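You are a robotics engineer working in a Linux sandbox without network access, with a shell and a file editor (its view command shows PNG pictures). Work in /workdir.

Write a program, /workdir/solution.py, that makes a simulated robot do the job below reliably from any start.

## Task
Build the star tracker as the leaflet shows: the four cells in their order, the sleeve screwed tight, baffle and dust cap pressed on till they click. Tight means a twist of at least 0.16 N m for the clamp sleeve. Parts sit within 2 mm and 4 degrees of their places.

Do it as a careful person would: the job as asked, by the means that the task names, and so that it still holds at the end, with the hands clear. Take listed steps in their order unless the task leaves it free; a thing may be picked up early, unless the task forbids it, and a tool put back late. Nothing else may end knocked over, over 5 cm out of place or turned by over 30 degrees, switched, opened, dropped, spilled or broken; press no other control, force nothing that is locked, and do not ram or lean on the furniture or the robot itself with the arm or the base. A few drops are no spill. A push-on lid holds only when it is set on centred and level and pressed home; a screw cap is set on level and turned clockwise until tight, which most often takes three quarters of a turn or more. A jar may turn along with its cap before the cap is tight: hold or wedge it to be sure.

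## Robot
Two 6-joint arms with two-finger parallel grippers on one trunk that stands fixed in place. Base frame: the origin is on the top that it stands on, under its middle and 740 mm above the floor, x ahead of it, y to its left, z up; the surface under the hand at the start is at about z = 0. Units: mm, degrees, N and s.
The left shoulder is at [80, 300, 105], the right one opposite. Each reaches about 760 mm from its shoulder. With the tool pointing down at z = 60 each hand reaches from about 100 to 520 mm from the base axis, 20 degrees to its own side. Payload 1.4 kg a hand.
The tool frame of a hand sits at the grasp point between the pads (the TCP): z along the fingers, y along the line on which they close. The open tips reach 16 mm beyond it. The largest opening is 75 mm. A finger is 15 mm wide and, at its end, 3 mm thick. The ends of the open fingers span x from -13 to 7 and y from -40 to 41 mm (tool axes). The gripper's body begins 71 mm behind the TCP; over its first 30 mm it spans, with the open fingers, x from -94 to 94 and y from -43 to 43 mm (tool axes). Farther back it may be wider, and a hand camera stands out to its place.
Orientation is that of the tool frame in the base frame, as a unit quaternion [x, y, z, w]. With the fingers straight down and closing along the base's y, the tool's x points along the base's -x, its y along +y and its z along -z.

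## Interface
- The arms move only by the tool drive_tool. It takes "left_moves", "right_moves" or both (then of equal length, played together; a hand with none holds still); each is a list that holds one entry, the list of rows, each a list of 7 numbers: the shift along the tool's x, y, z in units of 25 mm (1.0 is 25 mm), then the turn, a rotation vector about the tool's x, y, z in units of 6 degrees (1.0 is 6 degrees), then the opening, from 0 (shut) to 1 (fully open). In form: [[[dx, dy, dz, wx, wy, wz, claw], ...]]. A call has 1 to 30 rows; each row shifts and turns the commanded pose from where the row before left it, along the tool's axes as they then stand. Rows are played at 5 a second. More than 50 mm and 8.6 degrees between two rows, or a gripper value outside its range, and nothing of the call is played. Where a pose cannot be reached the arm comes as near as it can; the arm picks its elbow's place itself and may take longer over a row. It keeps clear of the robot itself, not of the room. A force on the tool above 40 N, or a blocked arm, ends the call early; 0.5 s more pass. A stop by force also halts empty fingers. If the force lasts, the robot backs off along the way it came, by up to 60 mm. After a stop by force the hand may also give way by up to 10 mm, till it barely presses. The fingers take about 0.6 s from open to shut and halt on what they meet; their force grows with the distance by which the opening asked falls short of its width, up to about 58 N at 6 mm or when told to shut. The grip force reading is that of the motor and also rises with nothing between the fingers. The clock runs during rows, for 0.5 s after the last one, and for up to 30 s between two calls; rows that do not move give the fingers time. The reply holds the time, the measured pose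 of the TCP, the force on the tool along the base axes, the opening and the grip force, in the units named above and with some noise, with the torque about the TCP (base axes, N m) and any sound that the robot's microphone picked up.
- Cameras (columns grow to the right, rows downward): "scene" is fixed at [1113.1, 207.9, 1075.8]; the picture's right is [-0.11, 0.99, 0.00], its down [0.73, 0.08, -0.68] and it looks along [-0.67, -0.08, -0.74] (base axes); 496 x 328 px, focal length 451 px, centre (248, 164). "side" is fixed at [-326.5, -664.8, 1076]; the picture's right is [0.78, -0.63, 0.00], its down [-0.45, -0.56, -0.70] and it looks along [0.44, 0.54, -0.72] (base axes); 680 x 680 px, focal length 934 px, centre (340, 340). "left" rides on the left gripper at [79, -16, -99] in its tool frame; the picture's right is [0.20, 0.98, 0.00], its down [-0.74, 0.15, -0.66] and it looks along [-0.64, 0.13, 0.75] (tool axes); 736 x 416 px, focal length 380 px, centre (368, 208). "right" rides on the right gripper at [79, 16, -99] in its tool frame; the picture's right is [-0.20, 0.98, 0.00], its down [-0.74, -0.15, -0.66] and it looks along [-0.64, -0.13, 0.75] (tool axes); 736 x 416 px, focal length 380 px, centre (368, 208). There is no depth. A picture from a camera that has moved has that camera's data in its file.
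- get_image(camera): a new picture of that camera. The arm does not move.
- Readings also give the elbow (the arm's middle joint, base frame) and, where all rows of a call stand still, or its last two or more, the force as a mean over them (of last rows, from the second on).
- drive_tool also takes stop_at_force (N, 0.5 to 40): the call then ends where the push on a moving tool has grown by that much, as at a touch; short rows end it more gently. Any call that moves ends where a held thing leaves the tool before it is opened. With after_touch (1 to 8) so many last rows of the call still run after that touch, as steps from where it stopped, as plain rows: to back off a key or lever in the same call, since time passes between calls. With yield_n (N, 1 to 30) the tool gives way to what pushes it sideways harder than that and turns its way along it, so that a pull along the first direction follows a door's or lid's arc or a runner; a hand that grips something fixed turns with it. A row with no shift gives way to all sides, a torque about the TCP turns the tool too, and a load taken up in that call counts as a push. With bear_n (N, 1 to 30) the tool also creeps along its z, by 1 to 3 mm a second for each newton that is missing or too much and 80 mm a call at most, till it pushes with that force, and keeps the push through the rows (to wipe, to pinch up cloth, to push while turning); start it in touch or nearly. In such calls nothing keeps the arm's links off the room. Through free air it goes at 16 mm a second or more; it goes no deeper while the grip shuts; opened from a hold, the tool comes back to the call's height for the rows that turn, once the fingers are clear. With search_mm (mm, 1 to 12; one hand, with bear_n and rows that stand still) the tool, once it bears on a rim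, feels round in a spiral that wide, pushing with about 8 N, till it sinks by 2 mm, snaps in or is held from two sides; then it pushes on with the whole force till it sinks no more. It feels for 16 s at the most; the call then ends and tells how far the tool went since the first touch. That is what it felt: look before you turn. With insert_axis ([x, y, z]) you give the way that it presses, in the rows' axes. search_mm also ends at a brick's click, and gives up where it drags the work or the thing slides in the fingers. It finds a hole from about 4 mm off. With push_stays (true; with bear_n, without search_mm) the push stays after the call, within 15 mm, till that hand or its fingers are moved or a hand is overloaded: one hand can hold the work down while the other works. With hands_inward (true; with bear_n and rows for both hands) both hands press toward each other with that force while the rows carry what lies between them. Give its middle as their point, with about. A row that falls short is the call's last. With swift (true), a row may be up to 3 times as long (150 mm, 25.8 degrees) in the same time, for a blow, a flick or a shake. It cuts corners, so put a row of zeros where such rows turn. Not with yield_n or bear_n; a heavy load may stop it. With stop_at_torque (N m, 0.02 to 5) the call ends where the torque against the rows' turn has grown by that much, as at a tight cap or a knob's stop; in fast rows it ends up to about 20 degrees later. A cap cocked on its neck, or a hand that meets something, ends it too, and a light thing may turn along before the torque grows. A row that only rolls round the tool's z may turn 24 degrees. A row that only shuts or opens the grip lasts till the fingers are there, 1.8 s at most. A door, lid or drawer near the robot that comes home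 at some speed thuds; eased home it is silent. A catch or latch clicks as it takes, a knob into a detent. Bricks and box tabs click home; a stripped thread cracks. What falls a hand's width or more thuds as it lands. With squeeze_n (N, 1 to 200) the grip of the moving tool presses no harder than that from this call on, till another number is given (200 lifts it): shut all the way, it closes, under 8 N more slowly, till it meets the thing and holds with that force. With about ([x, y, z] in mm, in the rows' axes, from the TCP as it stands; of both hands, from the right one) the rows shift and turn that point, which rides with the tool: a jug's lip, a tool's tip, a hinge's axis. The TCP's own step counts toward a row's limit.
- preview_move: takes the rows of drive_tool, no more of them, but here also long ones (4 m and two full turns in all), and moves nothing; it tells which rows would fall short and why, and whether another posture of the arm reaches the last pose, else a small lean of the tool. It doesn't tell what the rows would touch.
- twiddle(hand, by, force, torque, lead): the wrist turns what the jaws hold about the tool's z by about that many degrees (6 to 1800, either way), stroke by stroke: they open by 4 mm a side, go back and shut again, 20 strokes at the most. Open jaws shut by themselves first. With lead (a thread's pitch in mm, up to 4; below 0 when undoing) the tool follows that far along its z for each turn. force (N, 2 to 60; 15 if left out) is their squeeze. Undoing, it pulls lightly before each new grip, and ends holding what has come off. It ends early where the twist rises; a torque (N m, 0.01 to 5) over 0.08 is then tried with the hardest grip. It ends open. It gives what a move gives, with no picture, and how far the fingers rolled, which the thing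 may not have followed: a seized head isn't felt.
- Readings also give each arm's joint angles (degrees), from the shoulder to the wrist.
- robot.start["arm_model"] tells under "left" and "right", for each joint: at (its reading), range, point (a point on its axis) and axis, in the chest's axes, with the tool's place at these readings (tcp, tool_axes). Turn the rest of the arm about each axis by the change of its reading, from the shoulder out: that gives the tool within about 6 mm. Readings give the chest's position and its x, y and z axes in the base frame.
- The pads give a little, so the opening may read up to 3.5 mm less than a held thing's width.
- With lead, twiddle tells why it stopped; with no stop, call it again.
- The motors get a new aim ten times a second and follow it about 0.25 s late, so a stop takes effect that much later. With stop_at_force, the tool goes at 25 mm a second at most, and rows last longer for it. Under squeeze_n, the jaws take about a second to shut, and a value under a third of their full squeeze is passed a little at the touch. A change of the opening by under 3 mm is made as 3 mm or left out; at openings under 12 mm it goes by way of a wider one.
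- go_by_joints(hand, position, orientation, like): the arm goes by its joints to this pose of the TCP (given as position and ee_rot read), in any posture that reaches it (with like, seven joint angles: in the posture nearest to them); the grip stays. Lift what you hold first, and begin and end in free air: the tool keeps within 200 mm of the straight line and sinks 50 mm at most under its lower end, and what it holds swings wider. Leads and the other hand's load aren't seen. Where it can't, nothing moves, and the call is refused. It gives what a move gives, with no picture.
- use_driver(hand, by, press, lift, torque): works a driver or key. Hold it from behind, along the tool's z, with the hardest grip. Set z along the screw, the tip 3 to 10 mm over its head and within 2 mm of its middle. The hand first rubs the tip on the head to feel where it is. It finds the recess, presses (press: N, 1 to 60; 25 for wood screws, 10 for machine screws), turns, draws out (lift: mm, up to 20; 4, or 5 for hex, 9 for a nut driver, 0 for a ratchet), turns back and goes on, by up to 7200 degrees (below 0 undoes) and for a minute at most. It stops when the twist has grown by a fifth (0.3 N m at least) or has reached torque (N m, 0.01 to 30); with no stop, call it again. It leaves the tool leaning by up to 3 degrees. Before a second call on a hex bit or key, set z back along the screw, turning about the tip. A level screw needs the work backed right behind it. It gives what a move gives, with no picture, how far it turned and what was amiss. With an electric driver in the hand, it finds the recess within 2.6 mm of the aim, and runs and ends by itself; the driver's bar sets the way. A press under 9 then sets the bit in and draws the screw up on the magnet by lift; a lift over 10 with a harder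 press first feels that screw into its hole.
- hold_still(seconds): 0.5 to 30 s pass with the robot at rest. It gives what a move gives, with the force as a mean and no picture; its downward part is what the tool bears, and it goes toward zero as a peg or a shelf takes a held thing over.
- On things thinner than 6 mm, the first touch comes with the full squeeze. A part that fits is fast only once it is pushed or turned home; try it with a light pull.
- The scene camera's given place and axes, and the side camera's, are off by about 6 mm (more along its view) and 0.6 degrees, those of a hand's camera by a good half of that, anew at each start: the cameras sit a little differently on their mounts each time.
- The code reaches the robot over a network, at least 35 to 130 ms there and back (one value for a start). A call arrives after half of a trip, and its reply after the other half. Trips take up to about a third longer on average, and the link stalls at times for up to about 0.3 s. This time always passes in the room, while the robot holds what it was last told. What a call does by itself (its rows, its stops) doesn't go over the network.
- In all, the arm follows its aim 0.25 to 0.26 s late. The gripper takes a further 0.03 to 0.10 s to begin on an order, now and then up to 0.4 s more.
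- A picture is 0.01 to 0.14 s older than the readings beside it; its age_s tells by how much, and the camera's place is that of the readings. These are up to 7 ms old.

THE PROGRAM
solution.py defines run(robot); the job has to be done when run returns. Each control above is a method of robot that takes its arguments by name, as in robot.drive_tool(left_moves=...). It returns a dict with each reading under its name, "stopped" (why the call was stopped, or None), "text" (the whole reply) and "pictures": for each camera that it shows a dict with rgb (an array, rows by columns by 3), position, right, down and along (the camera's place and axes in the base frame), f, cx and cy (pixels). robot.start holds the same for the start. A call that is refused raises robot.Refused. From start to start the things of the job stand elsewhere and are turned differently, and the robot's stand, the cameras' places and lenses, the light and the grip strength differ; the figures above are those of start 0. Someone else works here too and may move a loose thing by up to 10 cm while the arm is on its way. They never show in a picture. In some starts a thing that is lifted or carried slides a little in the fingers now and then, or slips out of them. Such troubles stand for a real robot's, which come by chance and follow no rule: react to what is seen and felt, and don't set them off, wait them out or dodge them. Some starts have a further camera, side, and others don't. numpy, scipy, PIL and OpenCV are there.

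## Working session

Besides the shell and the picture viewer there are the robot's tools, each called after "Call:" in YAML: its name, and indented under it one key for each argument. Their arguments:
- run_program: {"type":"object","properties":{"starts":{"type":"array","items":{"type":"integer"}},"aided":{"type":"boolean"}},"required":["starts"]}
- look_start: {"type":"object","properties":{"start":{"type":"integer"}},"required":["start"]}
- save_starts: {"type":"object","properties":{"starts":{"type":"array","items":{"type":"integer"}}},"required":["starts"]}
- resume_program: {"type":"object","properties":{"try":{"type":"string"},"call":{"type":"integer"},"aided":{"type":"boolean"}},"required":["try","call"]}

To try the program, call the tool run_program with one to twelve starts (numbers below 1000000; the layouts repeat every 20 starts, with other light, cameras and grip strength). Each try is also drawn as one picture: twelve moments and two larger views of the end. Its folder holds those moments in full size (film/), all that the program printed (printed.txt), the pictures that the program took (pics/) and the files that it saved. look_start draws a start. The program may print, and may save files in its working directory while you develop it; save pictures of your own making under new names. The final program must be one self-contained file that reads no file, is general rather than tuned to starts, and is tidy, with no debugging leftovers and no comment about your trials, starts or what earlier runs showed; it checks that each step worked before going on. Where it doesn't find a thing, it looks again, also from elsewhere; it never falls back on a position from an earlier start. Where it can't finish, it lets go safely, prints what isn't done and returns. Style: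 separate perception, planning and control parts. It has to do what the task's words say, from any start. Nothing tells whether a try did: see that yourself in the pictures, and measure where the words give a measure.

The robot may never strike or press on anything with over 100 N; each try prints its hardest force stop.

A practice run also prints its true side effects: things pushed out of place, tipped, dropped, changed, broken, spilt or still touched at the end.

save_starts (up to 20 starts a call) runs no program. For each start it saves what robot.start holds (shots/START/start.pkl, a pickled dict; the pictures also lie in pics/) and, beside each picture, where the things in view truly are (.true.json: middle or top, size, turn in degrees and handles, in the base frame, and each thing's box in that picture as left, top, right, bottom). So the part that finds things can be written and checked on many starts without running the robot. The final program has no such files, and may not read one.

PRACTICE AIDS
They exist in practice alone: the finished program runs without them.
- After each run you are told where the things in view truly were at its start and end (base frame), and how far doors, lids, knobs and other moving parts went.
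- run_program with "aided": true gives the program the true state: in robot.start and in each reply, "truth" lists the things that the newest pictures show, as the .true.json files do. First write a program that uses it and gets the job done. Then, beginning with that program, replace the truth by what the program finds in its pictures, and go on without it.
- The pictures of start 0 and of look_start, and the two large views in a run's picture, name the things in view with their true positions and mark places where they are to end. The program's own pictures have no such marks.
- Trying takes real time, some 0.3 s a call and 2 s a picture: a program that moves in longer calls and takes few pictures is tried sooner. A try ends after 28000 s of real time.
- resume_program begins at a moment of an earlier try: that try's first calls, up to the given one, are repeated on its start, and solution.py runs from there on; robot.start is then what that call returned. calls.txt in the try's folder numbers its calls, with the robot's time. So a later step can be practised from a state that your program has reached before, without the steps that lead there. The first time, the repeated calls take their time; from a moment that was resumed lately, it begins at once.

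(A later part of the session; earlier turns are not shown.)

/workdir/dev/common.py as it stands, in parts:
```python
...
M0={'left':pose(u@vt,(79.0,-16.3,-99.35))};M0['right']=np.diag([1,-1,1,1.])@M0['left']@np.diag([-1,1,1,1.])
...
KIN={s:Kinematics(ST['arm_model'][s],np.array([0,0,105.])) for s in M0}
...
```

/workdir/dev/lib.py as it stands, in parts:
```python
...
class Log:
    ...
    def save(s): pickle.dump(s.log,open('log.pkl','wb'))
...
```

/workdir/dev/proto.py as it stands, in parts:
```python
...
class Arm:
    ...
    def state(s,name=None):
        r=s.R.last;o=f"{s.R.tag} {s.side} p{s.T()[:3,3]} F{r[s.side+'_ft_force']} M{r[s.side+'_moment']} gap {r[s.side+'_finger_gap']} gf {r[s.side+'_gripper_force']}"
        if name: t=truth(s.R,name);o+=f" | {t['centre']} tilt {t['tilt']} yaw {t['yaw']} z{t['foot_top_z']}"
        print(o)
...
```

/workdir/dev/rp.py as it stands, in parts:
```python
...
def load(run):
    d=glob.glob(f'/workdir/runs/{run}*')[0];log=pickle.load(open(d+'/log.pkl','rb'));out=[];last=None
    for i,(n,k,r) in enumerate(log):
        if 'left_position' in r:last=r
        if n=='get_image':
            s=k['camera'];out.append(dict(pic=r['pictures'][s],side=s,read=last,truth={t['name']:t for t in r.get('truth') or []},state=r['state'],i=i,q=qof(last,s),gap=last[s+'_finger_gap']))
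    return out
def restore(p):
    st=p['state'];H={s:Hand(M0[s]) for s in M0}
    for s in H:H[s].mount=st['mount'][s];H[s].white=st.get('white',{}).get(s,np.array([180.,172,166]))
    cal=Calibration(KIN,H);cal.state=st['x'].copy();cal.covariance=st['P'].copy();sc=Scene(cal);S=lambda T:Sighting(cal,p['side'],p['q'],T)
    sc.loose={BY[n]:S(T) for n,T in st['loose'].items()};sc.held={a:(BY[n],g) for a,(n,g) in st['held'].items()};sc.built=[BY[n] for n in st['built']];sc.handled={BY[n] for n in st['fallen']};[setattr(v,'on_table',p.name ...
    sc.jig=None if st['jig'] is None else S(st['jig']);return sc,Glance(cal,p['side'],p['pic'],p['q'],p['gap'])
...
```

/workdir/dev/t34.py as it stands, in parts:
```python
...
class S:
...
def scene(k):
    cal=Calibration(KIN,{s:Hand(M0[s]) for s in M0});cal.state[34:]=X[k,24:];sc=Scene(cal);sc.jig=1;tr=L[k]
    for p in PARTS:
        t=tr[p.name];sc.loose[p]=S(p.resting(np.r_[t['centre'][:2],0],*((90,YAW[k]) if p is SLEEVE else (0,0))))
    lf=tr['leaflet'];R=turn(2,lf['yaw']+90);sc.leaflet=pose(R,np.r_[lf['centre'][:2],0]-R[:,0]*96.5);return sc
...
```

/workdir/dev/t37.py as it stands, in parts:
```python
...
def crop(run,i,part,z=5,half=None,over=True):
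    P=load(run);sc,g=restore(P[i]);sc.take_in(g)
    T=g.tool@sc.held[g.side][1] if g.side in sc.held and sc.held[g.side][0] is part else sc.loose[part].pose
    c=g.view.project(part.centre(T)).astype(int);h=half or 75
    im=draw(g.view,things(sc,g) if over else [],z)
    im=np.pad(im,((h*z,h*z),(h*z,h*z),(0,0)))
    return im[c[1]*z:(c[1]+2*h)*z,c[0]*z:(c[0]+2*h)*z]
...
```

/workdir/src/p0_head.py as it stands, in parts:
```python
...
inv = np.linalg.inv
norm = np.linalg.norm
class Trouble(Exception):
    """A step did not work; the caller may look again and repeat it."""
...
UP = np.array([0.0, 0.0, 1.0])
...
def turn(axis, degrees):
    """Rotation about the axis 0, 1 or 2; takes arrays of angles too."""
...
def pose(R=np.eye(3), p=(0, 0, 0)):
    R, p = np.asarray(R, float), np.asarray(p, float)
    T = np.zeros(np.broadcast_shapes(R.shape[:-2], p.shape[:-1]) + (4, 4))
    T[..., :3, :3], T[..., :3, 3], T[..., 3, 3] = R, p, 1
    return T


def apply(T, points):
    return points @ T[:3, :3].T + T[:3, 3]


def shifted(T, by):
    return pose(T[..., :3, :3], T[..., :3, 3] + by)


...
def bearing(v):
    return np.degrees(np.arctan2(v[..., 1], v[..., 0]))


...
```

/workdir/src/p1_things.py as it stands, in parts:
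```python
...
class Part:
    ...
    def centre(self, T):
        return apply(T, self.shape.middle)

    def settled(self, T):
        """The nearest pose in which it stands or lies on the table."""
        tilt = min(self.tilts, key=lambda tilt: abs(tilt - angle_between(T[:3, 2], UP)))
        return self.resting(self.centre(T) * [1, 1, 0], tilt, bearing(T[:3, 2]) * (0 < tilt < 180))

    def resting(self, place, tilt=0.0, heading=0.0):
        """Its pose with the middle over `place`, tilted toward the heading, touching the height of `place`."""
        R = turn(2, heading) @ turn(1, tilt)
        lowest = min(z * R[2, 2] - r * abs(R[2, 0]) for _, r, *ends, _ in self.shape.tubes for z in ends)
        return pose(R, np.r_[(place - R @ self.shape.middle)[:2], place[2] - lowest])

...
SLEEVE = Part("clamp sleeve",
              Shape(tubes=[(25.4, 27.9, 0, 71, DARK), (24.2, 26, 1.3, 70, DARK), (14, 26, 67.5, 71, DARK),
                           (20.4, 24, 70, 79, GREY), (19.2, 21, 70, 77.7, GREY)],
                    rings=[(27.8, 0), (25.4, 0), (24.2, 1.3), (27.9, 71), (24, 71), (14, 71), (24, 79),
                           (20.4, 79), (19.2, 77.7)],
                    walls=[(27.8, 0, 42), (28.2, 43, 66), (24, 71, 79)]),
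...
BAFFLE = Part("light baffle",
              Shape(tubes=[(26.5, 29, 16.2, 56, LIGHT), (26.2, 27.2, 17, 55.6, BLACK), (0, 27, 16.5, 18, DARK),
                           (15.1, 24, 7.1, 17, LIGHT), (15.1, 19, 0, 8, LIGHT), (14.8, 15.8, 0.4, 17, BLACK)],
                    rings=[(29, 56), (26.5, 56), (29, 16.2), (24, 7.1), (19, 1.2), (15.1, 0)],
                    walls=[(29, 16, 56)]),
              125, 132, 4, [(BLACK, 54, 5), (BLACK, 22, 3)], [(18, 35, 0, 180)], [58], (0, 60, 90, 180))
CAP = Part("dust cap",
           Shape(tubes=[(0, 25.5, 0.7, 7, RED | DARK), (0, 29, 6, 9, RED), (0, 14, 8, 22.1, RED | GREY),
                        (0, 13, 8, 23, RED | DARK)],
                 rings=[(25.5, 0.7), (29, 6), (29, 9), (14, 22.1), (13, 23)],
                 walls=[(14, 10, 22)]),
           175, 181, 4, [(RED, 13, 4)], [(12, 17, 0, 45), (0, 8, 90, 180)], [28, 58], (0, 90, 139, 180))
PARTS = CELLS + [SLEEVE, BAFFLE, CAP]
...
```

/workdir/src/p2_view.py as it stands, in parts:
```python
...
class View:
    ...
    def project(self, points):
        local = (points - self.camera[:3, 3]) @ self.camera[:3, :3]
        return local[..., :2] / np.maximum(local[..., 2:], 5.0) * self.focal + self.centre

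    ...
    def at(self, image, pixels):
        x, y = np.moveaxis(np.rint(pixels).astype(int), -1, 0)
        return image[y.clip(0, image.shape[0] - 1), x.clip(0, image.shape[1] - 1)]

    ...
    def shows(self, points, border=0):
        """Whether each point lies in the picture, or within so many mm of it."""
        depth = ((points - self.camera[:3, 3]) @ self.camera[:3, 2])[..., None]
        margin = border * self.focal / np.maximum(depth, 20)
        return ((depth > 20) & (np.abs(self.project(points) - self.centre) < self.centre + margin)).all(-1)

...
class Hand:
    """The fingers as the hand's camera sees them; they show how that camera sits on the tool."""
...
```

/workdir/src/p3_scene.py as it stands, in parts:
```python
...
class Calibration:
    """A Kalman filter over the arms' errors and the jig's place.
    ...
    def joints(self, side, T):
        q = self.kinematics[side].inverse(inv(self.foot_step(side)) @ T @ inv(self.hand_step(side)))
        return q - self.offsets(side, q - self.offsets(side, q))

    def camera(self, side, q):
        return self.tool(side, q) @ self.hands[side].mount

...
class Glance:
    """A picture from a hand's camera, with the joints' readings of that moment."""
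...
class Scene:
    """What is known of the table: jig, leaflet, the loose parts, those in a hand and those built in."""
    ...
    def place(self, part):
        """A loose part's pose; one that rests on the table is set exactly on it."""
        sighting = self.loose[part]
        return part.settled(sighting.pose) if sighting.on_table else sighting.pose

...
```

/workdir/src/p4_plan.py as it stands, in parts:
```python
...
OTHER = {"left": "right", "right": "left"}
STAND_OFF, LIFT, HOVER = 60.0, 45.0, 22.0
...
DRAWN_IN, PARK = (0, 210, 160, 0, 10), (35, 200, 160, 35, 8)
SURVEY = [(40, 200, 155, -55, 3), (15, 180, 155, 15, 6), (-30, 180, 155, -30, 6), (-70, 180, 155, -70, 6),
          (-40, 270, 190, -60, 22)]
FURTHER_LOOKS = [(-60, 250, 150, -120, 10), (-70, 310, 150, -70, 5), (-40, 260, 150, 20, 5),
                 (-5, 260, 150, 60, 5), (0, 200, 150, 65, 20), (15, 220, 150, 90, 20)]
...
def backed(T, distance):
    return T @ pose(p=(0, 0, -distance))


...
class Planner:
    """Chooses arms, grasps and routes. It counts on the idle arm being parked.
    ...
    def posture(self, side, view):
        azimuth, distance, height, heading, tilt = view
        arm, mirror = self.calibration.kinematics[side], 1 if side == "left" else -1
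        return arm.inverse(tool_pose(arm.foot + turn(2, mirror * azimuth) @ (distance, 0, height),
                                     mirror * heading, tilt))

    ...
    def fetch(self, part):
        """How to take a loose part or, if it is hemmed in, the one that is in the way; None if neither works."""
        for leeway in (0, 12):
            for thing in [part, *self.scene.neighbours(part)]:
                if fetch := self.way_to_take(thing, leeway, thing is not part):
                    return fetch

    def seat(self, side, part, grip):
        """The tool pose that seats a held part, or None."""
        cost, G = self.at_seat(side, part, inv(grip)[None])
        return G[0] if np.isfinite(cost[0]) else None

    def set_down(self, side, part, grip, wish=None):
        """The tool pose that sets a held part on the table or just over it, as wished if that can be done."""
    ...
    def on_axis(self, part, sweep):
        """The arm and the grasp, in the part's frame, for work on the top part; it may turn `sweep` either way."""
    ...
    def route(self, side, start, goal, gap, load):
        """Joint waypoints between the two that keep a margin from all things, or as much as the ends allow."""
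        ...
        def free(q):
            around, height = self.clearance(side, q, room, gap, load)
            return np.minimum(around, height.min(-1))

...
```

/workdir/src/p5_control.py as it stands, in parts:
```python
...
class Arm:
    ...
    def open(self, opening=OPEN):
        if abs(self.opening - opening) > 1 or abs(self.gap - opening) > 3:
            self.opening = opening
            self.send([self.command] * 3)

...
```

```bash
cd /workdir; export OMP_NUM_THREADS=1 OPENBLAS_NUM_THREADS=1; grep -h HEARD runs/0[23]*/out.txt | sed 's/ call.*//' | sort | uniq -c; python3 - <<'E'
import glob,re,numpy as np
last=[];free=[]
for f in sorted(glob.glob('runs/0[23]*/out.txt')):
    if int(f[5:8])<26: continue
    L=[l for l in open(f) if l.startswith('stroke')]
    if len(L)<2: continue
    v=[[float(x) for x in re.findall(r'-?\d+\.\d+',l)] for l in L]
    last.append(v[-1][-1]);free.append(np.median(v[0][1:]))
print(len(last),'last',np.percentile(last,[0,10,50,90,100]),'free',np.percentile(free,[0,10,50,90,100]),'diff',np.percentile(np.array(last)-free,[0,10,50,90,100]))
E
cd dev; python3 - <<'E'
from t34 import *
np.set_printoptions(suppress=True,precision=0,linewidth=200)
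for k in range(20):
    tr=L[k];C=np.array([tr[p.name]['centre'][:2] for p in PARTS]);j=X[k,24:];D=cdist(C,C)+1e3*np.eye(7);lf=tr['leaflet']
    sc=scene(k);b=np.array([apply(inv(sc.leaflet),np.r_[c,0]) for c in C]);b=b[np.abs(b[:,1])<240]
    print(k,j,'min',D.min().round(),'jig',norm(C-j[:2],axis=1).min().round(),norm(C-j[:2],axis=1).max().round(),'x',C[:,0].min(),C[:,0].max(),'dy',(C[:,1]-j[1]).min().round(),(C[:,1]-j[1]).max().round(),'feet',min(norm(C-[60,s],axis=1).min() for s in(300,-300)).round(),'mast',norm(C,axis=1).min().round(),'leaf',lf['centre'][:2],lf['yaw'],b[:,0].max().round())
E
```

```text
      1   HEARD pop
    109   HEARD snap
      3   HEARD thud
51 last [0.42 0.47 0.57 0.99 1.2 ] free [0.08 0.09 0.11 0.12 0.13] diff [0.3  0.37 0.48 0.88 1.1 ]
0 [283. 121.  -0.] min 102.0 jig 140.0 379.0 x 146.0 411.0 dy -360.0 266.0 feet 119.0 mast 156.0 leaf [595.0, 230.0] -100.0 -56.0
1 [277. -79.  -1.] min 111.0 jig 135.0 371.0 x 122.0 432.0 dy -203.0 369.0 feet 173.0 mast 184.0 leaf [606.0, -74.0] -92.0 -84.0
2 [230. -30.  -1.] min 98.0 jig 106.0 349.0 x 80.0 334.0 dy -347.0 273.0 feet 158.0 mast 103.0 leaf [519.0, -22.0] -90.0 -88.0
3 [ 279. -130.    0.] min 140.0 jig 110.0 382.0 x 157.0 391.0 dy -380.0 210.0 feet 111.0 mast 195.0 leaf [541.0, -68.0] -91.0 -52.0
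4 [ 280. -181.   -0.] min 116.0 jig 111.0 338.0 x 151.0 403.0 dy -151.0 316.0 feet 113.0 mast 154.0 leaf [593.0, -273.0] -81.0 -100.0
5 [283. -82.   1.] min 114.0 jig 131.0 281.0 x 95.0 413.0 dy -129.0 274.0 feet 171.0 mast 101.0 leaf [598.0, 35.0] -100.0 -63.0
6 [ 275. -180.   -1.] min 136.0 jig 125.0 343.0 x 141.0 466.0 dy -300.0 285.0 feet 126.0 mast 205.0 leaf [586.0, -269.0] -76.0 -112.0
7 [ 284. -180.   -0.] min 124.0 jig 131.0 304.0 x 152.0 425.0 dy -150.0 298.0 feet 131.0 mast 251.0 leaf [596.0, -205.0] -98.0 -69.0
8 [281.  21.   1.] min 79.0 jig 143.0 351.0 x 67.0 437.0 dy -142.0 350.0 feet 196.0 mast 124.0 leaf [608.0, -14.0] -91.0 -74.0
9 [281. -79.   0.] min 97.0 jig 86.0 284.0 x 64.0 366.0 dy -193.0 200.0 feet 186.0 mast 122.0 leaf [607.0, -87.0] -83.0 -143.0
10 [282.  19.   1.] min 120.0 jig 132.0 361.0 x 163.0 407.0 dy -212.0 358.0 feet 155.0 mast 168.0 leaf [592.0, 28.0] -79.0 -106.0
11 [282.  20.   0.] min 94.0 jig 146.0 331.0 x 170.0 436.0 dy -331.0 256.0 feet 183.0 mast 185.0 leaf [618.0, 84.0] -89.0 -88.0
12 [279. -81.  -0.] min 107.0 jig 121.0 366.0 x 103.0 437.0 dy -281.0 345.0 feet 165.0 mast 175.0 leaf [588.0, -46.0] -89.0 -57.0
13 [280. -26.  -1.] min 97.0 jig 107.0 304.0 x 150.0 394.0 dy -303.0 277.0 feet 202.0 mast 154.0 leaf [585.0, -149.0] -98.0 -92.0
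14 [279. -81.  -0.] min 91.0 jig 81.0 356.0 x 70.0 408.0 dy -257.0 332.0 feet 180.0 mast 112.0 leaf [611.0, -154.0] -88.0 -157.0
15 [228. -31.   2.] min 112.0 jig 122.0 241.0 x 91.0 363.0 dy -168.0 240.0 feet 133.0 mast 108.0 leaf [560.0, -132.0] -90.0 -100.0
16 [280.  20.   1.] min 133.0 jig 154.0 393.0 x 114.0 444.0 dy -393.0 315.0 feet 166.0 mast 165.0 leaf [606.0, -43.0] -90.0 -66.0
17 [231. -29.  -0.] min 109.0 jig 118.0 251.0 x 94.0 359.0 dy -222.0 244.0 feet 146.0 mast 180.0 leaf [550.0, -87.0] -92.0 -93.0
18 [ 285. -185.    1.] min 112.0 jig 146.0 351.0 x 226.0 419.0 dy -215.0 348.0 feet 249.0 mast 251.0 leaf [583.0, -146.0] -89.0 -69.0
19 [ 280. -180.   -0.] min 111.0 jig 136.0 359.0 x 117.0 444.0 dy -169.0 320.0 feet 115.0 mast 182.0 leaf [608.0, -271.0] -89.0 -103.0
```

```bash
cd /workdir/dev; export OMP_NUM_THREADS=1 OPENBLAS_NUM_THREADS=1; cat > t85.py <<'E'
from t34 import *
import io,contextlib
def made(seed):
    r=np.random.default_rng(seed);j=np.array([230.,-30]) if r.random()<.15 else np.array([280.,r.choice([-180,-180,-130,-80,-80,-30,20,20,70,120,170])])
    cal=Calibration(KIN,{s:Hand(M0[s]) for s in M0});cal.state[34:]=*j,0;sc=Scene(cal);sc.jig=1
    for s in M0: cal.state[cal.ARM[s]]+=r.normal(size=17)*cal.SCATTER
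    R=turn(2,r.uniform(-13,13));c=np.r_[j[0]+r.uniform(260,340),j[1]+r.uniform(-120,120),0];sc.leaflet=pose(R,c-R[:,0]*96.5);got=[]
    for p in [SLEEVE]+[q for q in PARTS if q is not SLEEVE]:
        while 1:
            c=np.array([r.uniform(60,468),j[1]+r.uniform(-395,395),0]);d=np.abs(c[:2]-j);b=apply(inv(sc.leaflet),c);e=16*(p is SLEEVE)
            if norm(d)>395 or (d[0]<62+p.radius+e and d[1]<72+p.radius+e) or norm(c)<100+e or (b[0]>-52-e and abs(b[1])<250):continue
            if any(norm(c[:2]-[60,s])<110+e or(c[0]<60+42+p.radius+e+8 and abs(c[1]-s)<112+p.radius+e+8) for s in(300,-300)):continue
            if any(norm(c-g)<(90 if i==0 else 79) for i,g in enumerate(got)):continue
            break
        got.append(c);sc.loose[p]=S(p.resting(c,*((90,r.uniform(0,360)) if p is SLEEVE else (0,0))))
    return sc
def play(sc):
    P=Planner(sc,{"left":[],"right":[]});o=[]
    for p in PARTS:
        done=False;note=''
        for attempt in range(6):
            P.whim=4.*attempt;f=io.StringIO()
            try:
              with contextlib.redirect_stdout(f):
               for _ in range(5):
                F=P.fetch(p)
                if not F: raise Trouble("NONE")
                th,side,G,gap,relay=F;T=sc.place(th);grip=inv(G)@T;J=lambda T:sc.calibration.joints(side,T)
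                P.route(side,P.posture(side,PARK),J(backed(G,60)),75,None);keep=sc.loose.pop(th)
                try:
                    if relay is not None:
                        H=P.set_down(side,th,grip,relay);P.route(side,J(shifted(G,UP*45)),J(shifted(H,UP*45)),50,(th,grip));keep=S(th.settled(H@grip));note+='R' if th is p else 'N';sc.loose[th]=keep;continue
                    H=P.seat(side,p,grip);P.route(side,J(shifted(G,UP*45)),J(shifted(H,UP*(p.rim-p.seat+HOVER))),50,(p,grip))
                    if p in(SLEEVE,BAFFLE,CAP):P.on_axis(p,45*(p is SLEEVE))
                except Trouble: sc.loose[th]=keep;raise
                done=True;break
            except Trouble as e:
                note+='!'+str(e)[:7]
                if str(e)=='NONE':break
            if done:break
        t=[l for l in f.getvalue().split('\n') if l.startswith('fetch')]
        if not done: o.append(f'FAIL({p.name} {p.centre(sc.place(p)).round()} {bearing(sc.place(p)[:3,2]):.0f} {note})');sc.loose.pop(p,None)
        else: o.append(f"{side[0]}{float(t[-1].split('float64(')[1].split(')')[0]):.0f}"+'n'*(gap<75)+note+'L'*t[-1].endswith('12'))
        sc.built.append(p)
    return o
if __name__=='__main__':
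    for seed in range(int(sys.argv[1]),int(sys.argv[2])):
        t0=time.time();sc=made(seed);o=play(sc);print(seed,sc.calibration.state[34:36],f'{time.time()-t0:.0f}s',*o,flush=True)
E
(timeout 560 python3 t85.py 0 70 > /tmp/m0.txt 2>&1 &) ; timeout 560 python3 t85.py 100 170 > /tmp/m1.txt 2>&1; sleep 3; cat /tmp/m0.txt /tmp/m1.txt | wc -l; cat /tmp/m0.txt /tmp/m1.txt | grep -E "FAIL|!|N|L|Err" | cut -c1-200
```

```text
140
153 [280.  20.] 3s r4 l2 l1 r1 r42nL r2 l3
```

```bash
cd /workdir/dev; export OMP_NUM_THREADS=1 OPENBLAS_NUM_THREADS=1; cat > t86.py <<'E'
from rp import *
P=load('037_start119');sc,g=restore(P[12]);pl=Planner(sc,{'left':[],'right':[]});sc.calibration.state[:34]=0
xs,ys=np.arange(40,541,25),np.arange(-600,601,20)
def cover(views):
    best=np.zeros((len(xs),len(ys)))
    for side in OTHER:
        pic=next(p for p in P if p['side']==side)['pic']
        for v in views:
            G=Glance(sc.calibration,side,pic,pl.posture(side,v),75);V=G.view
            for i,x in enumerate(xs):
                for j,y in enumerate(ys):
                    pts=np.array([[x,y,12]])+turn(2,np.arange(0,360,30))@[24,0,0]
                    if norm(pts[0]-V.camera[:3,3])<480 and V.shows(pts).any(): best[i,j]=max(best[i,j],(V.shows(pts)&(V.at(V.kinds,V.project(pts))>0)).mean())
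    return best
a,b=cover(SURVEY),cover(FURTHER_LOOKS)
for i in range(len(xs))[::-1]: print(f'{xs[i]:4d}',''.join('#' if a[i,j]>.7 else '+' if b[i,j]>.7 else '-' if max(a[i,j],b[i,j])>.45 else '.' for j in range(len(ys))[::-1]))
print('     y=600'+' '*25+'0')
E
python3 t86.py
```

```text
 540 .+++#####++#++++++++#########+++#########++++++++++++..--++..
 515 +++##########++++++#######################++++++##########++.
 490 +++############+++########################++++############+++
 465 +++############+#############################+#############++
 440 +++########################################################++
 415 +++########################################################++
 390 -+#########################################################+-
 365 ++#########################################################+-
 340 #+#########################################################+#
 315 #############################################################
 290 #############################################################
 265 #############################################################
 240 ###############+#############################+###############
 215 ###############+++++#####################+++++###############
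 190 +########+#########################################+#########
 165 +++####++++#######################################++++#####++
 140 ++++++++++++#####################################++++++++++++
 115 +++++++++++++-################+################-+++++++++++++
  90 +++++++++++++--######++++###########++++######--+++++++++++++
  65 ++++++++++++-.---++++++++###########+++++++++--.-+++++++++++-
  40 +++++++++++-..+++++++++++############++++++++++..-+++++++++++
     y=600                         0
```

```bash
cd /workdir; cmp solution.py final_043.py && cmp solution.py runs/043_start129/solution.py && echo same; python3 - <<'E'
from PIL import Image,ImageDraw
S=[120,121,122,123,124,125,126,127,135,139,106,129];W,H=420,278
M=Image.new('RGB',(W*4,H*3))
for i,s in enumerate(S):
    im=Image.open(f'runs/043_start{s}/film.png').crop((17,600,622,1000)).resize((W,H),Image.LANCZOS);ImageDraw.Draw(im).text((4,4),str(s),fill=(255,0,0),font_size=22);M.paste(im,(W*(i%4),H*(i//4)))
M.save('dev/v/ends.png')
E
grep -nE "#" solution.py | grep -v "=====" | cut -c1-150; grep -nE "print\(|open\(\"|truth|pickle|sys\." solution.py | cut -c1-130; python3 - <<'E'
import ast,re
s=open('/workdir/solution.py').read();t=ast.parse(s)
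names=[n.name for n in ast.walk(t) if isinstance(n,(ast.FunctionDef,ast.ClassDef))]+[x.id for n in t.body if isinstance(n,ast.Assign) for g in n.targets for x in ast.walk(g) if isinstance(x,ast.Name)]
print('unused',[n for n in set(names) if len(re.findall(r'\b'+n+r'\b',s))<2])
E
```

```text
same
24:# Geometry and arm model
97:    # The ranges end short of the straight elbow and the locked wrist, where small moves need great turns of the joints.
160:# Models of the things
163:# Kinds of pixels: their colour, and whether they are both light and rich in edges.
268:# The leaflet's board, from the middle of its foot edge; spots of its print: across, up the slope, colour.
330:# In the leaflet's order.
358:# Perception
618:    # Corners of a finger: x, distance outward from its pad, z.
1144:# Planning
1151:# Postures of the left arm: the hand's bearing, distance and height from its foot, its heading and tilt.
1158:# Balls that cover a finger (x, distance outward from its pad, z, radius) and the rest of the hand.
1167:# The corners of the space that the robot keeps free round each arm's foot.
1210:# Which arm takes which part at what tool pose; `relay` is a pose on the table at which to set it down again.
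1507:# Control
1688:# The task
1708:    # ---- moving about and looking
1792:    # ---- taking and setting down
1874:    # ---- building
2015:                print(f"At the {part.name}: {trouble}.")
2048:                print(f"While clearing the hands: {trouble}.")
2057:        print(f"Stopped: {trouble}. Not fitted: {left}.")
unused ['run']
```

View /workdir/dev/v/ends.png

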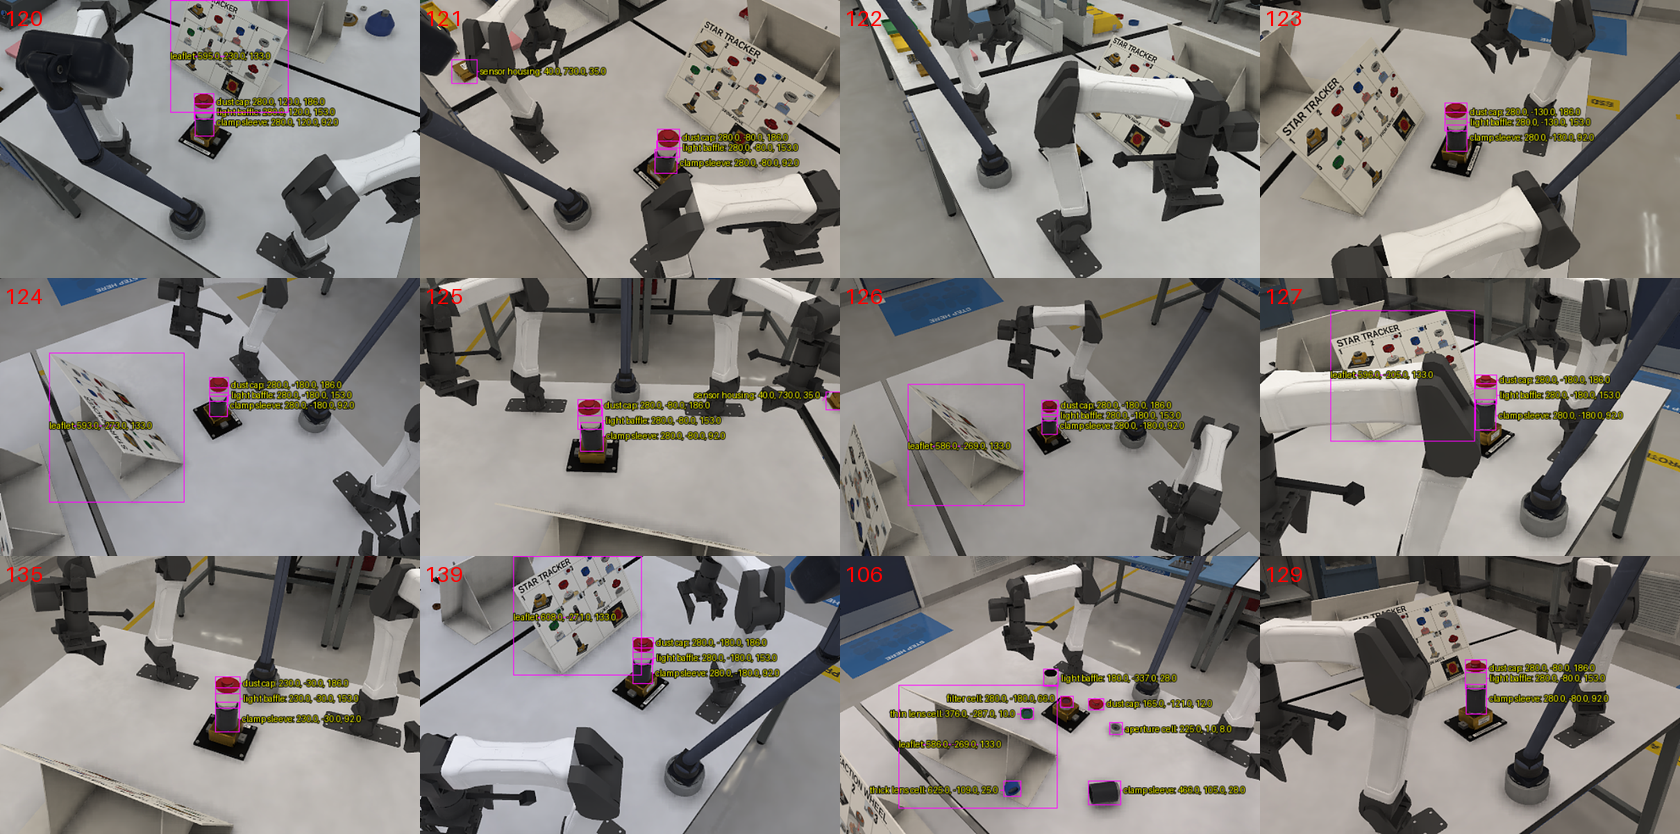

